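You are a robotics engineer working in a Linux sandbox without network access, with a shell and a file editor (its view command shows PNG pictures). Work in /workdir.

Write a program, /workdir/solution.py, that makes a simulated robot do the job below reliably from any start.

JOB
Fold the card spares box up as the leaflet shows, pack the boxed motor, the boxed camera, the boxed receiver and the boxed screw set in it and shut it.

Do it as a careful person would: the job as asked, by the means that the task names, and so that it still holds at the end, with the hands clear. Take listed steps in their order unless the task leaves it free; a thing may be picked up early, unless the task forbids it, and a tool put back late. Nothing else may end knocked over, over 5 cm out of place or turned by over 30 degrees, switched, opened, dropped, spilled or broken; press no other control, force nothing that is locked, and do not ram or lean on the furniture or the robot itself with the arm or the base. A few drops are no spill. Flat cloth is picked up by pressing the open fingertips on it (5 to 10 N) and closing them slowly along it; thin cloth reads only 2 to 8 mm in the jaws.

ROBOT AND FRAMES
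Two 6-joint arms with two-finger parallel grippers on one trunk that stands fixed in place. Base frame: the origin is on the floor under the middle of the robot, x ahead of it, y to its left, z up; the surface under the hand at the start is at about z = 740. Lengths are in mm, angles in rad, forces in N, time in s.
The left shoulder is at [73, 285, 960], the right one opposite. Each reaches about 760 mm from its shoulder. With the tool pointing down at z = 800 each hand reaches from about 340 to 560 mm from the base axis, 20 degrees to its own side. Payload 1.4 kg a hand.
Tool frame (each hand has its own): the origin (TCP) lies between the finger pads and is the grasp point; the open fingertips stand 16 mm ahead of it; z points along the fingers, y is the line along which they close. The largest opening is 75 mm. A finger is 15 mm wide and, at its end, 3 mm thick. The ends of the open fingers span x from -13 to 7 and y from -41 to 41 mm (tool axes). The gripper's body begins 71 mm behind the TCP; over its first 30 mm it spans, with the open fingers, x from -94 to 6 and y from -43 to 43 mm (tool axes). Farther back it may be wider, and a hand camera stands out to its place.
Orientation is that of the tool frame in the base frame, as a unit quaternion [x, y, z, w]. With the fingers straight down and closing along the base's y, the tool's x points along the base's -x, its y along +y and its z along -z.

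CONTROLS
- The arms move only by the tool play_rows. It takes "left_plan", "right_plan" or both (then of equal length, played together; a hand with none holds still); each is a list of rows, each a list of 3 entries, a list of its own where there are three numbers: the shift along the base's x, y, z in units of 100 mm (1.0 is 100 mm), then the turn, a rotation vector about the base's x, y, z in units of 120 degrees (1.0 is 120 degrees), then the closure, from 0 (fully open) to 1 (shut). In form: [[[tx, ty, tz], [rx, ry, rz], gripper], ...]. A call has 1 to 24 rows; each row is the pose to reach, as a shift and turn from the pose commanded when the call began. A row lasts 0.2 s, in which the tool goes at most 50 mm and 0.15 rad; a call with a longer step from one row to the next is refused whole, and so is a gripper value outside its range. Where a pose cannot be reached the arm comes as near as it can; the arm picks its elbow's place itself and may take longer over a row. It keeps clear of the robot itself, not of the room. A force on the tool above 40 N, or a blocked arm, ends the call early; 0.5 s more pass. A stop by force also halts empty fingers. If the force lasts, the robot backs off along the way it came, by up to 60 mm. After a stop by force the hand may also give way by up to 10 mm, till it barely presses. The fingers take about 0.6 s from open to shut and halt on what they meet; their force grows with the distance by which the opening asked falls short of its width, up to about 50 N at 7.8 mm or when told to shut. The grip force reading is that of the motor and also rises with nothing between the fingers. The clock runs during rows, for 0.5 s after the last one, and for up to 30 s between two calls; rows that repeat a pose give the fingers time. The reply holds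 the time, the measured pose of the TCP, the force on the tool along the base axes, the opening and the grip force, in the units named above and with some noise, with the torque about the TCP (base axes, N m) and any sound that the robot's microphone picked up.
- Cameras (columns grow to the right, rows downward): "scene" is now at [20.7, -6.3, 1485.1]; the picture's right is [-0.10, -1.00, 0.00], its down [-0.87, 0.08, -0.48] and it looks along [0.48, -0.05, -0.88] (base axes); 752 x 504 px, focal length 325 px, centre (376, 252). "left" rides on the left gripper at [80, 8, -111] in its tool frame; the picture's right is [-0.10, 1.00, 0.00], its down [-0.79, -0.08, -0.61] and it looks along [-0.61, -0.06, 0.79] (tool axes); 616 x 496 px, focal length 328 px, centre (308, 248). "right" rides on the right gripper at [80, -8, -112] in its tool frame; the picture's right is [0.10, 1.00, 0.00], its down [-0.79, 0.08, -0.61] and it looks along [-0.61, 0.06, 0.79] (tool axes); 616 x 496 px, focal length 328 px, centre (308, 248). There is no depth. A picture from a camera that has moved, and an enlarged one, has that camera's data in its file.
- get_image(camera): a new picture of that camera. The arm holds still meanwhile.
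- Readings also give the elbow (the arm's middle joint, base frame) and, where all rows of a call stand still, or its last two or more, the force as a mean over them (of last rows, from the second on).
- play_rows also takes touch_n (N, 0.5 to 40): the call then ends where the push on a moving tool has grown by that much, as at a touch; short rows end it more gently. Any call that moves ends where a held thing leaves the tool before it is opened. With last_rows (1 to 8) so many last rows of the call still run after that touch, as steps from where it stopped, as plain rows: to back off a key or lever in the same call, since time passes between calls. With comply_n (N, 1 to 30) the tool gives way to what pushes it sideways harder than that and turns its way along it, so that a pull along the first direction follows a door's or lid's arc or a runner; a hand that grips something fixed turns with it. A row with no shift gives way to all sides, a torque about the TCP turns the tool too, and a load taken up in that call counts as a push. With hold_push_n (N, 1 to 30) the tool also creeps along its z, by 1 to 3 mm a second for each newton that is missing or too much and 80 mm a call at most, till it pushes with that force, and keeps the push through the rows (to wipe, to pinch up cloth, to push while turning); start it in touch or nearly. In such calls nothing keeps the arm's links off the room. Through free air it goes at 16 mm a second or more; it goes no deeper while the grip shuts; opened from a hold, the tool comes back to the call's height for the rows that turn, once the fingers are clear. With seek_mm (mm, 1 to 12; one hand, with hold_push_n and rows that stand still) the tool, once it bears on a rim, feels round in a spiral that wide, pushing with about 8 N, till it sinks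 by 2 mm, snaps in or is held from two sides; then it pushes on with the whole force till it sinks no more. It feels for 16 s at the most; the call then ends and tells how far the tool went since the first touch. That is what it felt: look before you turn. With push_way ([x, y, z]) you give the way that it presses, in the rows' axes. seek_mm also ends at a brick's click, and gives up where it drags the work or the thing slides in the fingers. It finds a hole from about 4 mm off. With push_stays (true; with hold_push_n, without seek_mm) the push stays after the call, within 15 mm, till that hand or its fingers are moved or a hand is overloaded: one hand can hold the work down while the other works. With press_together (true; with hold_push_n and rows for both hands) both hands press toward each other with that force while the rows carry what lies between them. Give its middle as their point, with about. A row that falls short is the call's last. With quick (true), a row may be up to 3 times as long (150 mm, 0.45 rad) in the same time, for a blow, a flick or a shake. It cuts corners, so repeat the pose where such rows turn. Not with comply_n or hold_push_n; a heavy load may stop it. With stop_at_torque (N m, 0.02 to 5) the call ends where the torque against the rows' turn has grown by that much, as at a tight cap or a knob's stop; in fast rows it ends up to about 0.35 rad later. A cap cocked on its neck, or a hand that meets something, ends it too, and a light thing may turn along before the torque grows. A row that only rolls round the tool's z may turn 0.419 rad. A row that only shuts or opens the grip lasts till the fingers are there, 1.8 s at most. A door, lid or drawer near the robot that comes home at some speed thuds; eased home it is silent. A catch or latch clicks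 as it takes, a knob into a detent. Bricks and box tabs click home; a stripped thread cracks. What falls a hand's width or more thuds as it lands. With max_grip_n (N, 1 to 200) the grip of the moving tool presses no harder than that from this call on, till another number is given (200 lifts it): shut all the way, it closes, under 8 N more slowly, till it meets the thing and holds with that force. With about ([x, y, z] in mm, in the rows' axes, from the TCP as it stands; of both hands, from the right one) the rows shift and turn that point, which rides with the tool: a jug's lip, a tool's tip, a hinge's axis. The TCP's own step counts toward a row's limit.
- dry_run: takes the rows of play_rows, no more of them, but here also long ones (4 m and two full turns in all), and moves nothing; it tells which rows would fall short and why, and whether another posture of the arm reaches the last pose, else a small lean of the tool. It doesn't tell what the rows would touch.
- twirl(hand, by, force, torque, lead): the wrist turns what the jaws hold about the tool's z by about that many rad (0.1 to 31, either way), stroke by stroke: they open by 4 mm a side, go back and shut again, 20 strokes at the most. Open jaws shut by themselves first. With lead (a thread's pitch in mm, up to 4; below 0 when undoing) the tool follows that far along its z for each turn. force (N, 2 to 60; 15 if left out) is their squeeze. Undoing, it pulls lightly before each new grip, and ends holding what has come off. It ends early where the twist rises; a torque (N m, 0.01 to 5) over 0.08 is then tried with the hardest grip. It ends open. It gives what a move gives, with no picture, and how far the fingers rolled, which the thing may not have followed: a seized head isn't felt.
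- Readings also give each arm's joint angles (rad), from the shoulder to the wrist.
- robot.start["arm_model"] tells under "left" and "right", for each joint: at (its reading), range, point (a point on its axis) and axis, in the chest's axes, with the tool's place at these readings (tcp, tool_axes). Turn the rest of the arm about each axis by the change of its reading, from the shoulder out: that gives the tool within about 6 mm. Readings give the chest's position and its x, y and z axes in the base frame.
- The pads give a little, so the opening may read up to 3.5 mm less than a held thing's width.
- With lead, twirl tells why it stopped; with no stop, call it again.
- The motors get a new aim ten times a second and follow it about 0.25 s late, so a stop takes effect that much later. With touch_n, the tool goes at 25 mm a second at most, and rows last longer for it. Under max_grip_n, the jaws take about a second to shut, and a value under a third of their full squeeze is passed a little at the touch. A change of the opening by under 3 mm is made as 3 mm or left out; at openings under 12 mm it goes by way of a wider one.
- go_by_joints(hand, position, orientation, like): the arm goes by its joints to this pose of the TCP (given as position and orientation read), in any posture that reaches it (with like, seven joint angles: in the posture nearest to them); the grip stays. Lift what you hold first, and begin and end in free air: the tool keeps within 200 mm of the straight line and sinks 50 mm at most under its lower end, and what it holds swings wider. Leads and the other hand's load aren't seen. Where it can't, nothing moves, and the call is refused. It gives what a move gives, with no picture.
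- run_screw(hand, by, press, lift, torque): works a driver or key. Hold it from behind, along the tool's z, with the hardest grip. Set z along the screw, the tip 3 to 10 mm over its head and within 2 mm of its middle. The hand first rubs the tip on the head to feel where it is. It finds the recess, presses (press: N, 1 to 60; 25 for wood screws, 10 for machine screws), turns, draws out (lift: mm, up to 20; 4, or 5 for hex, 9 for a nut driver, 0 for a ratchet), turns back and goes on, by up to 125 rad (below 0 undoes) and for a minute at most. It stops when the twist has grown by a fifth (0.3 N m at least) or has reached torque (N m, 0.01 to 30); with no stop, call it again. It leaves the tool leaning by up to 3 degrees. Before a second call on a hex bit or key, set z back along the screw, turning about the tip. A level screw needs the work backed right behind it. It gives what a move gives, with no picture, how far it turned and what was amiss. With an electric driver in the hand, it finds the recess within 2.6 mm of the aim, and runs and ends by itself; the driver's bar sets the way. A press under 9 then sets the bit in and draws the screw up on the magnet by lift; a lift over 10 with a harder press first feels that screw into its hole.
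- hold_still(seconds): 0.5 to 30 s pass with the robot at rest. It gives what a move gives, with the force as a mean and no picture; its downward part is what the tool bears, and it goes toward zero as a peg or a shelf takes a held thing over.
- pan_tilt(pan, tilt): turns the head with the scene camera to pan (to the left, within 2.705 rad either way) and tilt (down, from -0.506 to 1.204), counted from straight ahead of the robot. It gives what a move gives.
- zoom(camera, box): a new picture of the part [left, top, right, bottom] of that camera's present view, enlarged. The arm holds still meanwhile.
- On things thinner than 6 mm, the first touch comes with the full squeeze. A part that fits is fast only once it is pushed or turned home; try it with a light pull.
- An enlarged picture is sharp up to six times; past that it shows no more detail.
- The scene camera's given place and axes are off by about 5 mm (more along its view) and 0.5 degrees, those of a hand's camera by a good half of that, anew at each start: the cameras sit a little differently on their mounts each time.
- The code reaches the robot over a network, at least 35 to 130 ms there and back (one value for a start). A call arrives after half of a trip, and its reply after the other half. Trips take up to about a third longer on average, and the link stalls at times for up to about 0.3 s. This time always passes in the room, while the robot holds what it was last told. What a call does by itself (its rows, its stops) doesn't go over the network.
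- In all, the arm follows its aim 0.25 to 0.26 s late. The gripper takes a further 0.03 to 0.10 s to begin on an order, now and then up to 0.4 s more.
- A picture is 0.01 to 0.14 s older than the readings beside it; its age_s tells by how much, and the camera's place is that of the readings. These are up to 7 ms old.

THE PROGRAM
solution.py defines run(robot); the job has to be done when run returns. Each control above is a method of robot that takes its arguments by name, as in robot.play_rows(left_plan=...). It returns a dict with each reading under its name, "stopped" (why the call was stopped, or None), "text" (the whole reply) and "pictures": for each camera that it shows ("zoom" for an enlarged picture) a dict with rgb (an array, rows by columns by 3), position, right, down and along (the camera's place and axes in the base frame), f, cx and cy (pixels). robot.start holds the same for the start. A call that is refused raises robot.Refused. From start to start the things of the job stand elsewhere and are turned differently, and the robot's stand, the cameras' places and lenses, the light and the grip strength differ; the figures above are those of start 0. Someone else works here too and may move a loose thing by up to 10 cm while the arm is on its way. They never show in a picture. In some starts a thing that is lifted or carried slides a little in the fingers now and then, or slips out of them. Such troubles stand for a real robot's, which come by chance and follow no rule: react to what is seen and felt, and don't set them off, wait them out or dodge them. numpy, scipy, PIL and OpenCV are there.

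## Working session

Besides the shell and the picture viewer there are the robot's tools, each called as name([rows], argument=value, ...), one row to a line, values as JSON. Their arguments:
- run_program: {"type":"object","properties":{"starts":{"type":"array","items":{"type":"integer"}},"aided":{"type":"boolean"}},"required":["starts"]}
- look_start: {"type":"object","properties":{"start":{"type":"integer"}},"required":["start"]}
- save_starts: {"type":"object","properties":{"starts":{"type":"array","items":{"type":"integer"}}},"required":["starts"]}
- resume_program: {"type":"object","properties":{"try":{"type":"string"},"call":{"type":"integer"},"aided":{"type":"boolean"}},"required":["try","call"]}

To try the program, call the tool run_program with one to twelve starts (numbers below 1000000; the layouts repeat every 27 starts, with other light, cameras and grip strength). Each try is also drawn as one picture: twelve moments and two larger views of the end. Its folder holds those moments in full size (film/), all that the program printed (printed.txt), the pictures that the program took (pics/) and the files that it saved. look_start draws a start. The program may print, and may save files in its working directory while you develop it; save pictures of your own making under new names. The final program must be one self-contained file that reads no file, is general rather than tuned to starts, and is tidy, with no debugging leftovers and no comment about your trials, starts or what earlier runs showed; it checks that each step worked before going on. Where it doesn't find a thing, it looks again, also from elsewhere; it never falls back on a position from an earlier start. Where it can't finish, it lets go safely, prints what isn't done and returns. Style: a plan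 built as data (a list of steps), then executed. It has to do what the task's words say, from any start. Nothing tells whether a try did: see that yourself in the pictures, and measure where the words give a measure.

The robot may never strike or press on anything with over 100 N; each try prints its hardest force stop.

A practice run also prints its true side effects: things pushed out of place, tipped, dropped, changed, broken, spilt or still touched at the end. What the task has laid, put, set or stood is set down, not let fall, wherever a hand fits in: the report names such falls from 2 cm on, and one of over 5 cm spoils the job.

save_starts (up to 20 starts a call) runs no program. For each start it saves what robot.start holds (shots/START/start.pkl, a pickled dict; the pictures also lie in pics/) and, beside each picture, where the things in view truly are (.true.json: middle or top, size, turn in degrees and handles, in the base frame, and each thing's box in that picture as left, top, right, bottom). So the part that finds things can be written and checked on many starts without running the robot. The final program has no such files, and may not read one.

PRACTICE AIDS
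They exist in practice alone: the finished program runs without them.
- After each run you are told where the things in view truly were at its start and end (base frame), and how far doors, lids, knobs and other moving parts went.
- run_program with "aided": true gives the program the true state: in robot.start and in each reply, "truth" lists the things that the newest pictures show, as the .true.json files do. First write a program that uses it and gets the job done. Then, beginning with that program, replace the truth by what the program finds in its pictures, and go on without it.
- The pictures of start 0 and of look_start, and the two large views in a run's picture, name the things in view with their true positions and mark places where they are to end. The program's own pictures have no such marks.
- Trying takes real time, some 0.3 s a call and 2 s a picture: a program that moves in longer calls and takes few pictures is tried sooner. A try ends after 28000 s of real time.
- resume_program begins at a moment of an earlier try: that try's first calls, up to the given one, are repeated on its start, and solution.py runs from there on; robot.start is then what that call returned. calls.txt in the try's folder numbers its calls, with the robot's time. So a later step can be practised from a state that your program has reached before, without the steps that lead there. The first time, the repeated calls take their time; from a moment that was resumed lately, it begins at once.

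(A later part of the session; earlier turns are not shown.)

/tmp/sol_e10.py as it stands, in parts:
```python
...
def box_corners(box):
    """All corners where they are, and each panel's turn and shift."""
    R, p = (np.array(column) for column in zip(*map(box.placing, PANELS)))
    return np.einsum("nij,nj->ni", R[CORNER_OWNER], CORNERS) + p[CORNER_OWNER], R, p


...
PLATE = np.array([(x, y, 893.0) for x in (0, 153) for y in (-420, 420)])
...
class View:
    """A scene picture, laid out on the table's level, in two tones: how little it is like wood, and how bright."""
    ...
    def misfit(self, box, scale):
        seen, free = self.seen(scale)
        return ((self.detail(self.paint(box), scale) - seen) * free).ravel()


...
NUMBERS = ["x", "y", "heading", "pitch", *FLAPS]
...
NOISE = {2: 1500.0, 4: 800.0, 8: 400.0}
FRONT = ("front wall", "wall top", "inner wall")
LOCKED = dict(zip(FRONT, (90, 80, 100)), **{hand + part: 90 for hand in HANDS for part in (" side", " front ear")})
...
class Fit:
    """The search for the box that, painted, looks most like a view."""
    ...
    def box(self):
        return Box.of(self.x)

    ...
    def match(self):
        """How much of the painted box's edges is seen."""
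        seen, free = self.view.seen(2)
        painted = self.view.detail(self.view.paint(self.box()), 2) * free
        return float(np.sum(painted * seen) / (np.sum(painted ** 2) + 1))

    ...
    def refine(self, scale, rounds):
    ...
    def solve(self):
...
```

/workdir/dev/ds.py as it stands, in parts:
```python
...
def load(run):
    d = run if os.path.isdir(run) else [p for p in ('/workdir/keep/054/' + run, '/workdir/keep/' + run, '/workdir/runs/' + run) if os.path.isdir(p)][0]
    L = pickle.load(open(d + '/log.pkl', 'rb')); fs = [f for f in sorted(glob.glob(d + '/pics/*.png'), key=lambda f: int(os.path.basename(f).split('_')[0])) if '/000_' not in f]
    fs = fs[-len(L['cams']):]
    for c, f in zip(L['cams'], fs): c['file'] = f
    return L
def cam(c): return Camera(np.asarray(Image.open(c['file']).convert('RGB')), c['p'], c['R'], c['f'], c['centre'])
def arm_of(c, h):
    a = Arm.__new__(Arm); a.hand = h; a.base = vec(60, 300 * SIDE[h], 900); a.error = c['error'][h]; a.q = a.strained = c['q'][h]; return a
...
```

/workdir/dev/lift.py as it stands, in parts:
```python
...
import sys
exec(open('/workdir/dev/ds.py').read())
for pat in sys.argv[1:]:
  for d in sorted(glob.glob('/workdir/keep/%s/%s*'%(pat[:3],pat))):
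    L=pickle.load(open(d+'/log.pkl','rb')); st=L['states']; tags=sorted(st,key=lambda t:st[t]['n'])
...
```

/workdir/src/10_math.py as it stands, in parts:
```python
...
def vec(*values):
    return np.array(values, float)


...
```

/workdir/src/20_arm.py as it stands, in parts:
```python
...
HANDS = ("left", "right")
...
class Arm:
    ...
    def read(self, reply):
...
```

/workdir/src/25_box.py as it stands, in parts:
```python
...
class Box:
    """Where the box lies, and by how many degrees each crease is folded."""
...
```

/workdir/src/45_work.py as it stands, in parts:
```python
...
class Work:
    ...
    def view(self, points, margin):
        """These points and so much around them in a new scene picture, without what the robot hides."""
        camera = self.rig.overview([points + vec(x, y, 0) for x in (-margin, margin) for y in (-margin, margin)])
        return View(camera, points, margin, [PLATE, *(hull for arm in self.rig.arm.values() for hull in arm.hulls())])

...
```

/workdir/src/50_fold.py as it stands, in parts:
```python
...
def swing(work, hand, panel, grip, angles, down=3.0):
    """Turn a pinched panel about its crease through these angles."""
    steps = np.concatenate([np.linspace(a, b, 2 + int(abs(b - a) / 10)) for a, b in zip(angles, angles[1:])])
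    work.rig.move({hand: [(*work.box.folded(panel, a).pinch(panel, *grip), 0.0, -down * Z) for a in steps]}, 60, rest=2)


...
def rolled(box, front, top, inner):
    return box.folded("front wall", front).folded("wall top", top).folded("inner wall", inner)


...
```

View /workdir/pics/m.png

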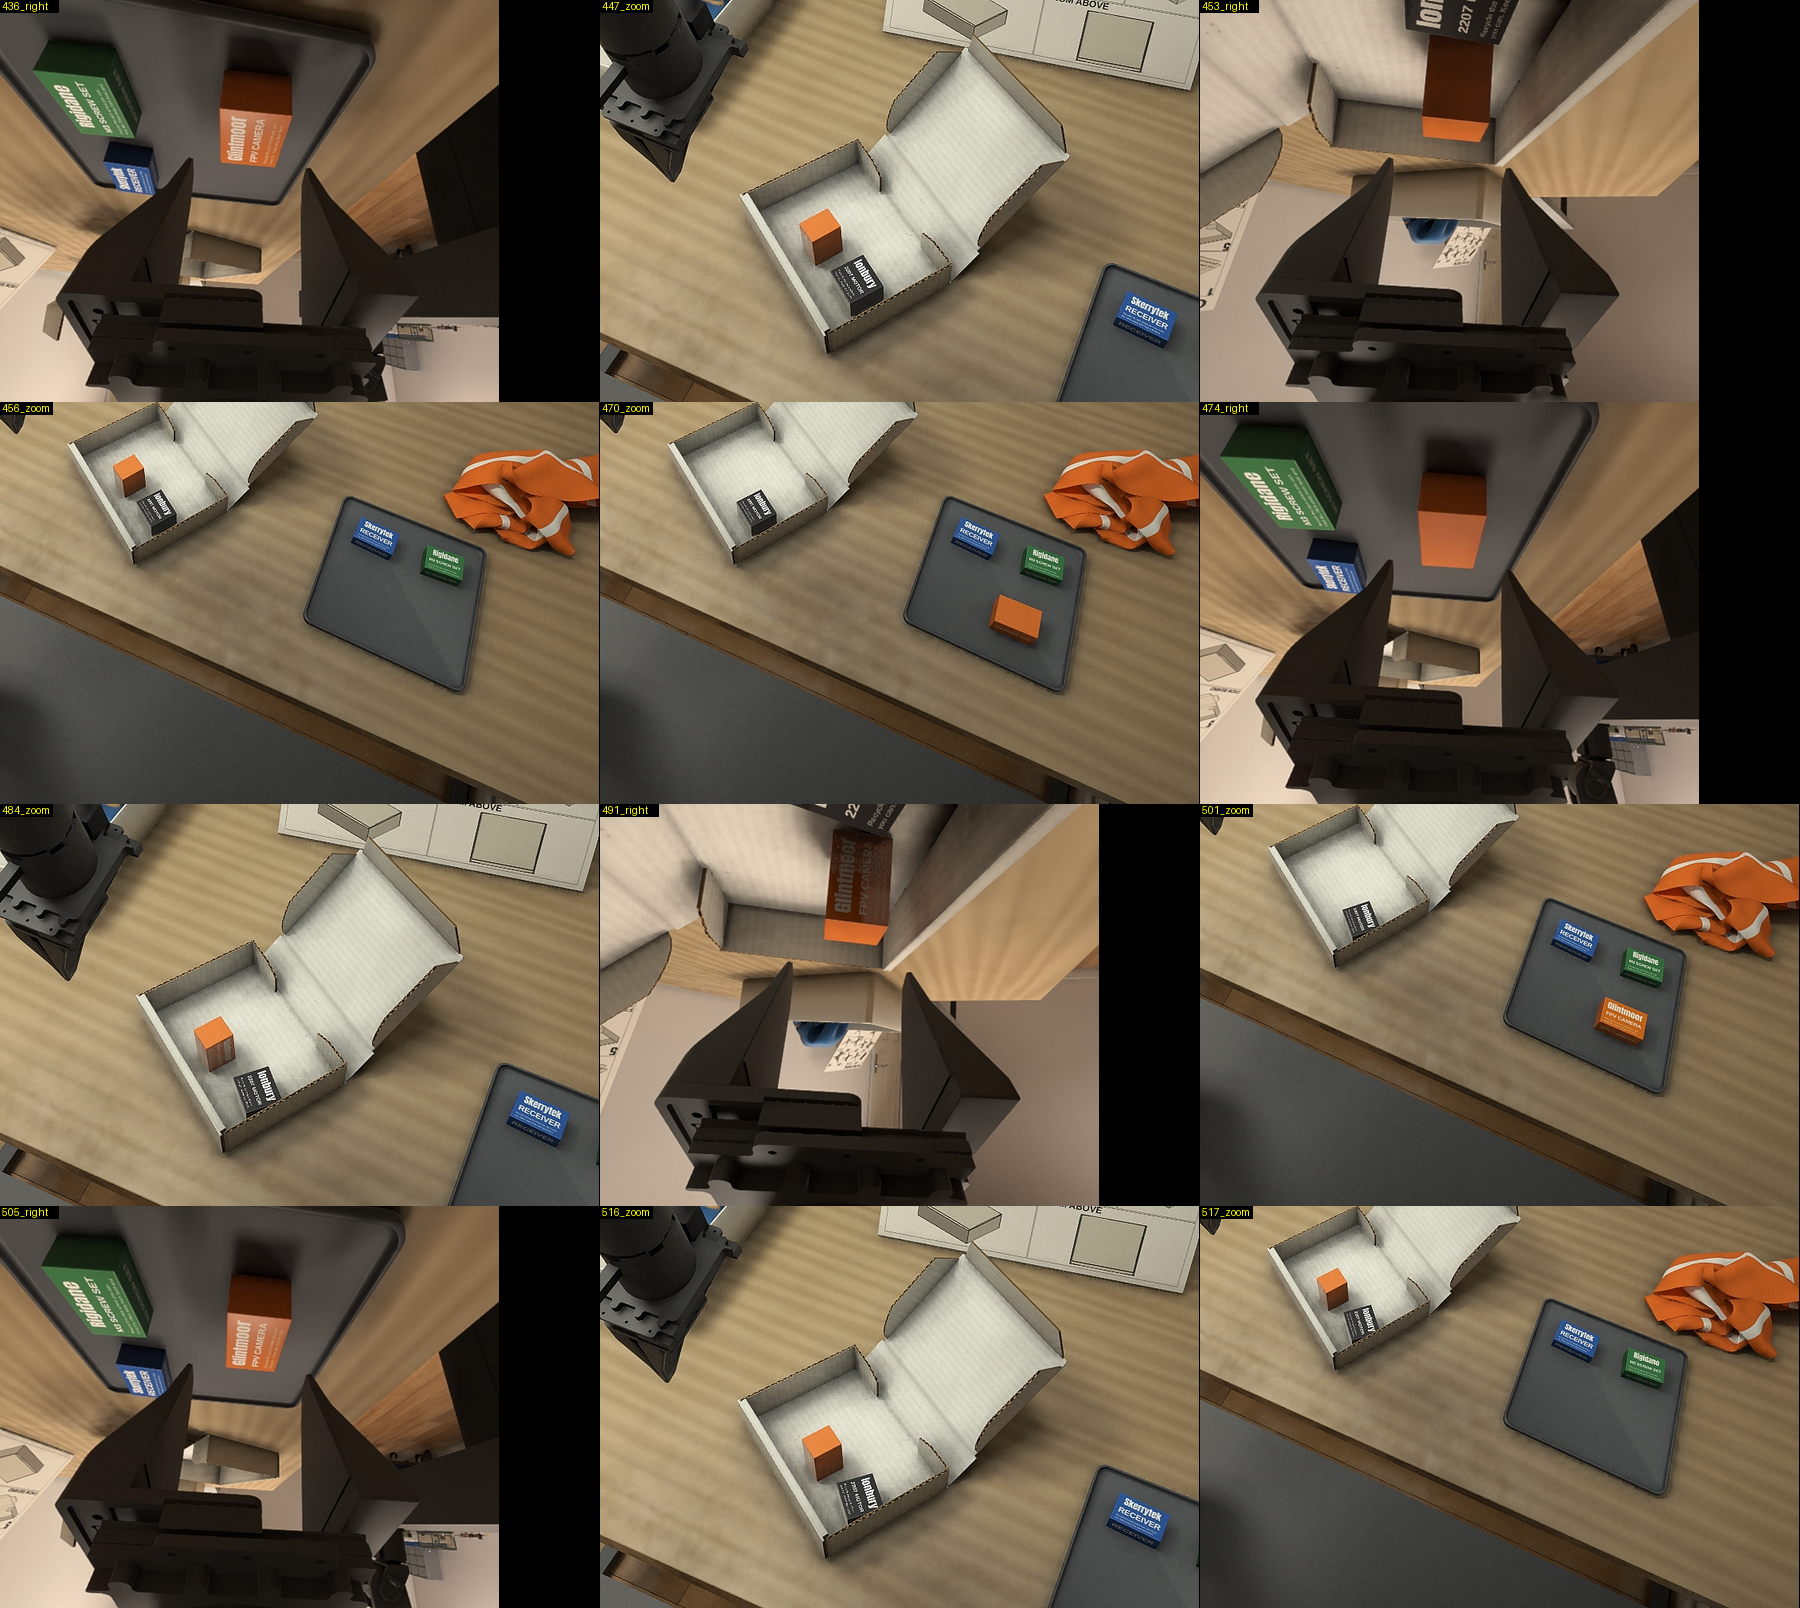

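```bash
cd /workdir
cat src/35_track.py; sed -n '/^def let_go/,/^def fold_ear/p' src/50_fold.py; sed -n 1,60p src/37_parts.py
```

```text
# ---------------------------------------------------------------- seeing the folded box

def card_mesh():
    """The panels' corners with their owners, and faces as (owner, corners, outward normal, is a cut edge)."""
    corners, owners, faces = [], [], []
    for owner, (panel, (_, _, _, outline)) in enumerate(PANELS.items()):
        count, ring, grown = len(outline), len(corners) + np.arange(len(outline)), np.array(outline, float)
        creases = [PANELS[flap][1:3] for flap in FLAPS if panel in (flap, PANELS[flap][0])]
        for pair in np.c_[np.arange(count), np.roll(np.arange(count), -1)]:
            ends = np.array(outline)[pair]
            normal = np.cross(unit(vec(*ends[1] - ends[0], 0)), Z)
            if all(np.abs((ends - middle) @ out).max() > 2 for middle, out in creases):
                faces.append((owner, np.r_[ring[pair], ring[pair[::-1]] + count], normal, True))
                grown[pair] -= 0.4 * normal[:2]
            else:
                grown[pair] += 1.0 * normal[:2]
        faces += [(owner, ring, -Z, False), (owner, ring + count, Z, False)]
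        corners += [(u, v, w) for w in (0, CARD) for u, v in grown]
        owners += [owner] * 2 * count
    return np.array(corners), np.array(owners), faces


CORNERS, CORNER_OWNER, FACES = card_mesh()
FACE_OWNER, FACE_CORNER, FACE_NORMAL, FACE_CUT = (
    np.array(column) for column in zip(*[(owner, ring[0], normal, cut) for owner, ring, normal, cut in FACES]))
FIRST_CORNER = np.searchsorted(CORNER_OWNER, np.arange(len(PANELS)))


def box_corners(box):
    """All corners where they are, and each panel's turn and shift."""
    R, p = (np.array(column) for column in zip(*map(box.placing, PANELS)))
    return np.einsum("nij,nj->ni", R[CORNER_OWNER], CORNERS) + p[CORNER_OWNER], R, p


def painting_order(eye, points, pixels, R, p):
    """Each panel's place in an order in which none is painted before one that it hides."""
    normals = R[:, :, 2] * np.sign(np.sum((eye - p) * R[:, :, 2], 1))[:, None]
    over = points @ normals.T - np.sum((p + HINGE_LEVEL * R[:, :, 2]) * normals, 1)
    low, high = np.minimum.reduceat(pixels, FIRST_CORNER), np.maximum.reduceat(pixels, FIRST_CORNER)
    overlap = np.all((low[:, None] < high[None]) & (low[None] < high[:, None]), 2)
    hides = overlap & (np.maximum.reduceat(over, FIRST_CORNER) > 3) & (np.minimum.reduceat(over, FIRST_CORNER).T < -3)
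    waiting, order = hides.sum(1), np.zeros(len(p), int)
    for place in range(len(p)):
        panel = waiting.argmin()
        order[panel], waiting[panel] = place, 99
        waiting -= hides[:, panel]
    return order


LOOKS = dict(table=(0, -0.55), cut=(-0.15, -1.0), up=(0.3, 0), inside=(0.27, -0.45), outside=(0.15, -0.6))
GAIN = vec(1.0, 0.3)
PLATE = np.array([(x, y, 893.0) for x in (0, 153) for y in (-420, 420)])
UNDER_LID = np.array([panel not in ("front wall", "wall top") for panel in PANELS])


class View:
    """A scene picture, laid out on the table's level, in two tones: how little it is like wood, and how bright."""

    def __init__(self, camera, points, margin, hidden):
        self.camera, self.eye, self.corner, self.levels = camera, camera.p, np.zeros(2), {}
        spots = self.spots(points)
        self.corner = np.floor(spots.min(0) - margin)
        self.size = (8 * np.ceil((np.ptp(spots, axis=0) + 2 * margin) / 8)).astype(int)
        level = np.log(camera.rgb.astype(np.float32) + 8)
        self.tones = self.flatten(np.dstack([level[..., 2] - level[..., 0], level[..., 2]]) * GAIN.astype(np.float32))
        self.free = self.flatten(np.pad(np.ones(np.subtract(level.shape[:2], 2), np.float32), 1))
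        for shape in hidden:
            cv2.fillConvexPoly(self.free, cv2.convexHull(self.pixels(shape)), 0.0, shift=4)

    def flatten(self, image):
        return self.camera.plan_view(image, self.corner, self.size, 1.0, TABLE)

    def spots(self, points):
        """Where the camera sees points against the table."""
        depth = np.maximum(self.eye[2] - points[:, 2:], 50.0)
        return self.eye[:2] + (points[:, :2] - self.eye[:2]) * (self.eye[2] - TABLE) / depth - self.corner

    def point(self, spot, level):
        return self.eye[:2] + (spot + self.corner - self.eye[:2]) * (self.eye[2] - level) / (self.eye[2] - TABLE)

    def pixels(self, points):
        return np.ascontiguousarray(np.round(16 * self.spots(points)[:, ::-1]), np.int32)

    def paint(self, box):
        points, R, p = box_corners(box)
        pixels = self.pixels(points)
        normals = np.einsum("nij,nj->ni", R[FACE_OWNER], FACE_NORMAL)
        facing = np.flatnonzero(np.sum((self.eye - points[FACE_CORNER]) * normals, 1) > 0)
        inner = np.sum((self.eye - p) * R[:, :, 2], 1, keepdims=True) > 0
        upright = np.where(inner, LOOKS["inside"], LOOKS["outside"])
        tones = upright + (LOOKS["up"] - upright) * np.maximum(np.where(inner, 1, -1) * R[:, 2:, 2], -0.2)
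        tones[:, 1] -= UNDER_LID * inner[:, 0] * np.interp(box.folds["back wall"] + box.folds["lid"], (85, 120), (0, 1.2))
        tones = ((np.where(FACE_CUT[:, None], LOOKS["cut"], tones[FACE_OWNER]) - LOOKS["table"]) * GAIN * 200 + 128).tolist()
        image = np.full((*self.size, 2), 128, np.uint8)
        order = painting_order(self.eye, points, pixels, R, p)
        for face in facing[np.argsort(order[FACE_OWNER[facing]], kind="stable")]:
            cv2.fillPoly(image, [pixels[FACES[face][1]]], tones[face], shift=4)
        return image

    @staticmethod
    def detail(image, scale):
        """What is left of an image between grains of this size and five times that."""
        while scale > 1:
            image, scale = cv2.resize(image, None, fx=0.5, fy=0.5, interpolation=cv2.INTER_LINEAR), scale // 2
        image = image.astype(np.float32)
        return image - cv2.GaussianBlur(image, (9, 9), 2.0)

    def seen(self, scale):
        if scale not in self.levels:
            free = cv2.erode(self.free[scale // 2::scale, scale // 2::scale], np.ones((5, 5)))
            self.levels[scale] = np.clip(200 * self.detail(self.tones, scale), -45, 45), np.dstack([free, free])
        return self.levels[scale]

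    def misfit(self, box, scale):
        seen, free = self.seen(scale)
        return ((self.detail(self.paint(box), scale) - seen) * free).ravel()


# Per number of a box: the step that moves an edge by about a millimetre, and how far it is usually off.
NUMBERS = ["x", "y", "heading", "pitch", *FLAPS]
STEP = vec(*({"x": 1, "y": 1, "heading": 0.3, "pitch": 0.5, "back wall": 0.5, "lid": 0.6, "front wall": 0.9}.get(name, 1.5)
             for name in NUMBERS))
DOUBT = vec(*({"x": 8, "y": 8, "heading": 3, "pitch": 3, "back wall": 3, "lid": 2, "wall top": 2, "inner wall": 2}.get(name, 5)
              for name in NUMBERS))
TRUST = 10.0
NOISE = {2: 1500.0, 4: 800.0, 8: 400.0}
FRONT = ("front wall", "wall top", "inner wall")
LOCKED = dict(zip(FRONT, (90, 80, 100)), **{hand + part: 90 for hand in HANDS for part in (" side", " front ear")})
EARS_IN = {hand + " back ear": 90 for hand in HANDS}
# How back wall, lid and tuck may stand after the lid has been bent over and has sprung back.
SPRUNG = [dict(zip(("back wall", "lid", "tuck"), folds)) for folds in ((44, 2, 55), (48, 28, 55), (50, 50, 45), (88, 60, 55))]


class Fit:
    """The search for the box that, painted, looks most like a view."""

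    def __init__(self, view, expected, fixed):
        self.view, self.mean, self.x = view, expected.numbers(), expected.numbers()
        self.free = np.array([name not in fixed for name in NUMBERS])

    def box(self):
        return Box.of(self.x)

    def cost(self, x, scale):
        misfit = self.view.misfit(Box.of(x), scale)
        return misfit @ misfit / NOISE[scale] + TRUST * np.log1p(((x - self.mean) / DOUBT) ** 2).sum()

    def match(self):
        """How much of the painted box's edges is seen."""
        seen, free = self.view.seen(2)
        painted = self.view.detail(self.view.paint(self.box()), 2) * free
        return float(np.sum(painted * seen) / (np.sum(painted ** 2) + 1))

    def choose(self, candidates, scale):
        self.x = min([self.x, *candidates], key=lambda x: self.cost(x, scale))

    def shift(self, turns, reach, scale):
        """Try the box, turned by so many degrees, at all places within reach."""
        seen, free = self.view.seen(scale)
        count, candidates = reach // scale, []
        padded = np.pad(seen * free, ((count, count), (count, count), (0, 0)))
        for turn in turns:
            x = self.x + turn * np.eye(len(NUMBERS))[2]
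            match = cv2.matchTemplate(padded, self.view.detail(self.view.paint(Box.of(x)), scale), cv2.TM_CCORR)
            x[:2] += (np.array(np.unravel_index(match.argmax(), match.shape)) - count) * scale
            candidates.append(x)
        self.choose(candidates, scale)

    def swing(self, panels, angles, scale):
        """Try panels at these angles."""
        which = [NUMBERS.index(panel) for panel in panels]
        if self.free[which].all():
            candidates = np.tile(self.x, (len(angles), 1))
            candidates[:, which] = np.reshape(angles, (len(angles), -1))
            self.choose(candidates, scale)

    def refine(self, scale, rounds):
        probes = np.diag(STEP * scale * 0.4)[self.free]
        for _ in range(rounds):
            slopes = np.array([self.view.misfit(Box.of(self.x + d), scale) - self.view.misfit(Box.of(self.x - d), scale)
                               for d in probes]) / 2
            pull = TRUST * probes / (DOUBT ** 2 + (self.x - self.mean) ** 2)
            curvature = slopes @ slopes.T / NOISE[scale] + pull @ probes.T
            slope = slopes @ self.view.misfit(self.box(), scale) / NOISE[scale] + pull @ (self.x - self.mean)
            step = -np.linalg.solve(curvature, slope) @ probes
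            self.choose([self.x + share * step for share in (0.5, 1, 2, 4)], scale)

    def solve(self):
        self.shift((-8, -4, 0, 4, 8), 32, 4)
        self.refine(4, 2)
        self.swing(("back wall", "lid"), [(back, lid) for back in range(0, 91, 9) for lid in range(0, back + 19, 13)], 8)
        self.swing(FRONT, [(front, *curl) for front in range(0, 91, 9) for curl in ((1, 1), (45, 5), (25, 25), (54, 58))], 4)
        for panel in FLAPS:
            if panel not in FRONT:
                low, high = (-15, 125) if "ear" in panel else (-2, 100)
                self.swing([panel], np.arange(low, high, 4 * STEP[NUMBERS.index(panel)]), 4)
        self.refine(4, 2)
        self.refine(2, 3)
        return self
def let_go(work, hand, opening=30.0, distance=50.0):
    rig = work.rig
    pose = (*rig.goal(hand)[:2], opening)
    rig.move({hand: [rig.goal(hand)[:3]]})
    withdraw(rig, hand, [pose] * 3 + [drawn_back(pose, distance), lifted(drawn_back(pose, distance), 45)])


def way_to(box, middle, heading):
    return [box.moved(box.middle + t * (middle - box.middle), box.heading + t * (heading - box.heading))
            for t in np.linspace(0, 1, 5)]


def nearness(box, middle, heading):
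    """By how much the box is nearer to a place than it has to be."""
    return 16 - max(norm(box.middle - middle), 2.7 * abs(deg(box.heading - heading)))


def fold_side(work, panel, place):
    """Card springs back by nearly half, so bend the side far over, twice; then carry the box on by it."""
    angle, grip = work.box.folds[panel], SIDE_GRIPS[panel]
    if panel == "left side" and min(angle, work.box.folds["right side"]) < 10:
        prise_sides(work)
    elif angle < 40:
        grip = scoop(work, "left", panel, grip, 45.6)
    else:
        take_hold(work, "left", panel, grip, angle)
        work.box = work.box.folded(panel, angle)
    for angles in ((work.box.folds[panel], 147), (147, 100, 147)):
        swing(work, "left", panel, grip, angles)
        work.rig.wait(10)
    swing(work, "left", panel, grip, (147, 85), 1.0)
    carry_by_side(work, panel, grip, place)


def carry_by_side(work, panel, grip, place):
    way = way_to(work.box.folded(panel, 85), *work.place(place))
    work.rig.move({"left": [(*box.pinch(panel, *grip), 0.0) for box in way]}, 50, rest=1)
    work.box = way[-1]
    let_go(work, "left", 36.0)


def set_back(work, place):
    """Carry the box back by whichever side the left hand gets at best."""
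    arm, way = work.rig.arm["left"], way_to(work.box, *work.place(place))

    def ease(panel):
        poses = [box.pinch(panel, *SIDE_GRIPS[panel]) for box in way]
        return min(min(arm.body_gap(*pose) - BODY_ROOM, 200 * (slack(arm.joints(*pose)) - 0.1), 0) for pose in poses)

    panel = max(SIDE_GRIPS, key=ease)
    take_hold(work, "left", panel, SIDE_GRIPS[panel], work.box.folds[panel])
    carry_by_side(work, panel, SIDE_GRIPS[panel], place)


def leading_spot(R, normal, depth, opening=0.0):
    """The spot of the fingers, up to depth from their tips, that meets a face first which they push along normal."""
    corners = np.array([(x, y * (opening / 2 + 3 + 0.12 * z), -z) for z in (0, depth) for x in (6, -6 - 0.93 * z)
                        for y in (-1, 1)], float)
    lead = corners @ R.T @ normal
    weight = np.exp((lead - lead.max()) / 2.5)
    spot = weight @ corners / weight.sum()
    return spot + R.T @ normal * (lead.max() - spot @ R.T @ normal)


def fold_ear(work, hand, end):


# ---------------------------------------------------------------- seeing the tray and the parts

# Part: its length, width and height, its colour, and where it goes in the box.
Kind = namedtuple("Kind", "size colour place")
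PARTS = {
    "boxed motor": Kind((44, 44, 30), "black", (-24, 38)),
    "boxed camera": Kind((52, 38, 28), "orange", (-24, -36)),
    "boxed receiver": Kind((54, 34, 20), "blue", (36, 38)),
    "boxed screw set": Kind((48, 34, 22), "green", (36, -36)),
}
PART_LEVEL = TABLE + 3
BLOCK = np.array(list(np.ndindex(2, 2, 2))) - (0.5, 0.5, 0)
BLOCK_EDGES = np.array([(a, b) for a in range(8) for b in range(a) if np.abs(BLOCK[a] - BLOCK[b]).sum() == 1])


class Part(namedtuple("Part", "middle heading size level", defaults=(PART_LEVEL,))):
    """A boxed part as it lies: size is its extent along its heading, across that, and upward; level the height of its base."""

    def on_end(self):
        return self.size[2] > 40

    def corners(self):
        return vec(*self.middle, self.level) + (BLOCK * self.size) @ rz(self.heading).T

    def spots(self, along, across):
        """A grid of points about its middle, seen from above."""
        return self.middle + np.array([(u, v) for u in along for v in across]) @ rz(self.heading)[:2, :2].T

    def gap(self, spots):
        """How far the nearest of these points lies outside it."""
        return float(np.max(np.abs((spots - self.middle) @ rz(self.heading)[:2, :2]) - np.divide(self.size[:2], 2), -1).min())

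    def turned(self, quarters):
        """The same part, with its heading counted from another side."""
        return self._replace(heading=self.heading + quarters * np.pi / 2,
                             size=(self.size[quarters % 2], self.size[1 - quarters % 2], self.size[2]))

    def piled(self, others, eye):
        """A part that seems, from there, to lie within another one lies on top of it."""
        for under in others:
            if under.gap(self.middle) < 9:
                share = under.size[2] / (eye[2] - self.level - self.size[2])
                return self._replace(middle=self.middle + share * (eye[:2] - self.middle), level=self.level + under.size[2])
        return self


def ramp(values, low, high):
    return np.clip((values - low) / (high - low), 0, 1)


def disc(size):
    return cv2.getStructuringElement(cv2.MORPH_ELLIPSE, (size, size))


class Colours:
    """A view, sorted into white print and the colours under it."""

    def __init__(self, view):
```

```bash
cd /workdir; export OMP_NUM_THREADS=1 OPENBLAS_NUM_THREADS=1; cat dev/off.py; cat keep/084/084_start236/pics/510_zoom.json | head -c 700; echo; cat > dev/spr.py <<'EOF'
"""sprung-front test on logged looks"""
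import sys
exec(open('/workdir/dev/ds.py').read())
def gain(view, box):
    locked = Box(box.middle, box.heading, {**box.folds, **LOCKED}, box.pitch)
    fit = Fit(view, locked, list(LOCKED) + ['pitch']).solve()
    b = fit.box(); out = []
    def cost(b):
        m = view.misfit(b, 2); return m @ m / NOISE[2]
    loose = Fit(view, rolled(b, 45, 50, 60), [n for n in NUMBERS if n not in FRONT])
    loose.swing(FRONT, [(f, 50, i) for f in range(30, 70, 6) for i in (55, 65, 75)], 4); loose.refine(2, 2)
    return cost(b) - cost(loose.box()), fit.match(), loose.match(), [int(loose.box().folds[k]) for k in FRONT]
def hulls(c):
    out = [PLATE]
    for h in HANDS:
        a = arm_of(c, h); a.width = c['width'][h]; out += a.hulls()
    return out
for pat in sys.argv[1:]:
    for d in sorted(glob.glob('/workdir/keep/%s/%s*' % (pat[:3], pat))):
        if not glob.glob(d + '/pics/0*.png'): continue
        if os.path.exists(d + '/log.pkl'):
            L = load(d); on = False; line = []
            for c in L['cams']:
                if 'truth' not in c: continue
                b = Box(*c['truth'][:4]); on |= b.folds['wall top'] > 70 and b.folds['inner wall'] > 80
                if on:
                    g = gain(View(cam(c), box_corners(b)[0], 40, hulls(c)), b)
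                    line.append('%.0f' % g[0] + ('S' if b.folds['front wall'] < 75 else ''))
            print(d[-12:], ' '.join(line), flush=True)
        else:
            L = load(d.replace('084', '085')); c0 = L['cams'][-2]
            for n, folds in ((250, 0), (407, 0), (469, 0), (510, 1), (518, 1)):
                f = d + '/pics/%03d_zoom.png' % n; j = json.load(open(f[:-3] + 'json'))
                c = dict(c0, file=f, f=j['f'], centre=vec(j['cx'], j['cy']))
                ref = [k for k in L['cams'] if 'truth' in k and (k['step'].startswith('roll') if n == 250 else k['step'].startswith('press') if folds else k['step'].startswith('pack'))][-1]
                b = Box(*ref['truth'][:4]); print(n, gain(View(cam(c), box_corners(b)[0], 40, hulls(c)), b))
EOF
(python3 dev/spr.py 084_start236 070_start19 085 &  python3 dev/spr.py 082; wait)
```

```text
"""offline helpers"""
import glob, numpy as np
np.set_printoptions(suppress=True, precision=1, linewidth=200)
src=''.join(open(f).read() for f in sorted(glob.glob('/workdir/src/*.py')))
def dbg(*a): pass
exec(src)
def sl(h,tip,R):
    q=inverse(h,tip-R@TCP_TO_TIP,R); m=np.minimum(q-JOINT_LOW,JOINT_HIGH-q); return deg(m.min()), int(m.argmin())
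import sys as _s, types as _t
_m=_t.ModuleType('solution'); _m.__dict__.update(globals()); _s.modules['solution']=_m; S=_m
_src=open('/workdir/dev/smoke.py').read(); exec(_src[_src.index('def spheres'):_src.index('def real')])
def ik(h,pose):
    p=pose[0]-pose[1]@TCP_TO_TIP; q=inverse(h,p,pose[1]); s=deg(slack(q))
    return q,(s if norm(chain(h,q)[0]-p)<1 else -10-norm(chain(h,q)[0]-p)/3)
def margins(poses):
    """poses: {hand: pose} -> (slack deg, hands mm, plate mm, table mm)"""
    B={};s=99;pl=99;tb=99
    for h,p in poses.items():
        q,m=ik(h,p); s=min(s,m); c=B[h]=spheres(h,q,p[2] if len(p)>2 else 0)
        pl=min(pl,(np.hypot(np.maximum(c[:,0]-147,0),np.maximum(c[:,2]-893,0))-c[:,3]).min()); tb=min(tb,(c[30:,2]-c[30:,3]).min()-740)
    d=199
    if len(B)==2:
        a,b=B['left'],B['right']; d=(np.linalg.norm(a[:,None,:3]-b[None,:,:3],axis=2)-a[:,None,3]-b[None,:,3]).min()
    return np.array([s,d,pl,tb])
def worst(L): return np.min([margins(p) for p in L],0)
def merit(m): return min(m[0],(m[1]-15)*.7,m[2]*.8,m[3])
{"position": [20.3, -7.6, 1484.9], "right": [-0.1142, -0.9935, 0.0], "down": [-0.8719, 0.1002, -0.4793], "along": [0.4762, -0.0547, -0.8776], "f": 1503.5, "cx": 619.7, "cy": 136.3, "age_s": 0.028}
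082_start116 -188 -194 -193 -158 -197 -76 -158 -105 -198 -85 -184 -145 -221 -218 -223 -217 -216 -42 -292 -287 -62 -195
250 (np.float32(-186.61963), 0.6909812688827515, 0.6067548990249634, [45, 50, 60])
407 (np.float32(-164.34814), 0.6730905175209045, 0.6203615069389343, [44, 49, 64])
469 (np.float32(-203.85864), 0.6382529735565186, 0.5768057107925415, [45, 50, 60])
510 (np.float32(310.31006), 0.811585545539856, 0.9201347827911377, [36, 50, 65])
518 (np.float32(267.422), 0.727914035320282, 0.8793686032295227, [37, 50, 73])
/070_start19 -190 -196 -193 -158 -174 -90 -177 -120 -179 -120 -171 -165 -213 -215 -207 -227 -217 -158 -251 -218 -168 -184 -195 -142 -223 -154 -231 -7 -203 -150 457 169S 194S 204S 195S 174S
082_start128 -144 -149 -145 -169 -169 -82 -206 -138 -239 -121 -163 -155 -226 -161 -176 -165 -168 -152 -12 -237 -251 -175
085_start232 -198 -193 -188 -207 -184 -21 -178 -64 -221 -129 -205 -139 -239 -220 -227 -229 -245 -155 -235 -190 -254 -215
082_start133 -153 -148 -149 -169 -151 20 -183 -142 -221 -101 -195 -116 -194 -198 -198 -212 -227 -141 -227 -201 -179 -208
085_start236 -147 -161 -217 -157 -113 -207 -142 -209 -86 -171 -160 -181 -159 -166 -159 -165 -178 -198 -211 -177 -181
082_start139 -193 -192 -201 -161 -200 -50 -221 -168 -177 -147 -201 -158 -215 -226 -229 -214 -220 -150 -277 -192 -290 -231
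```

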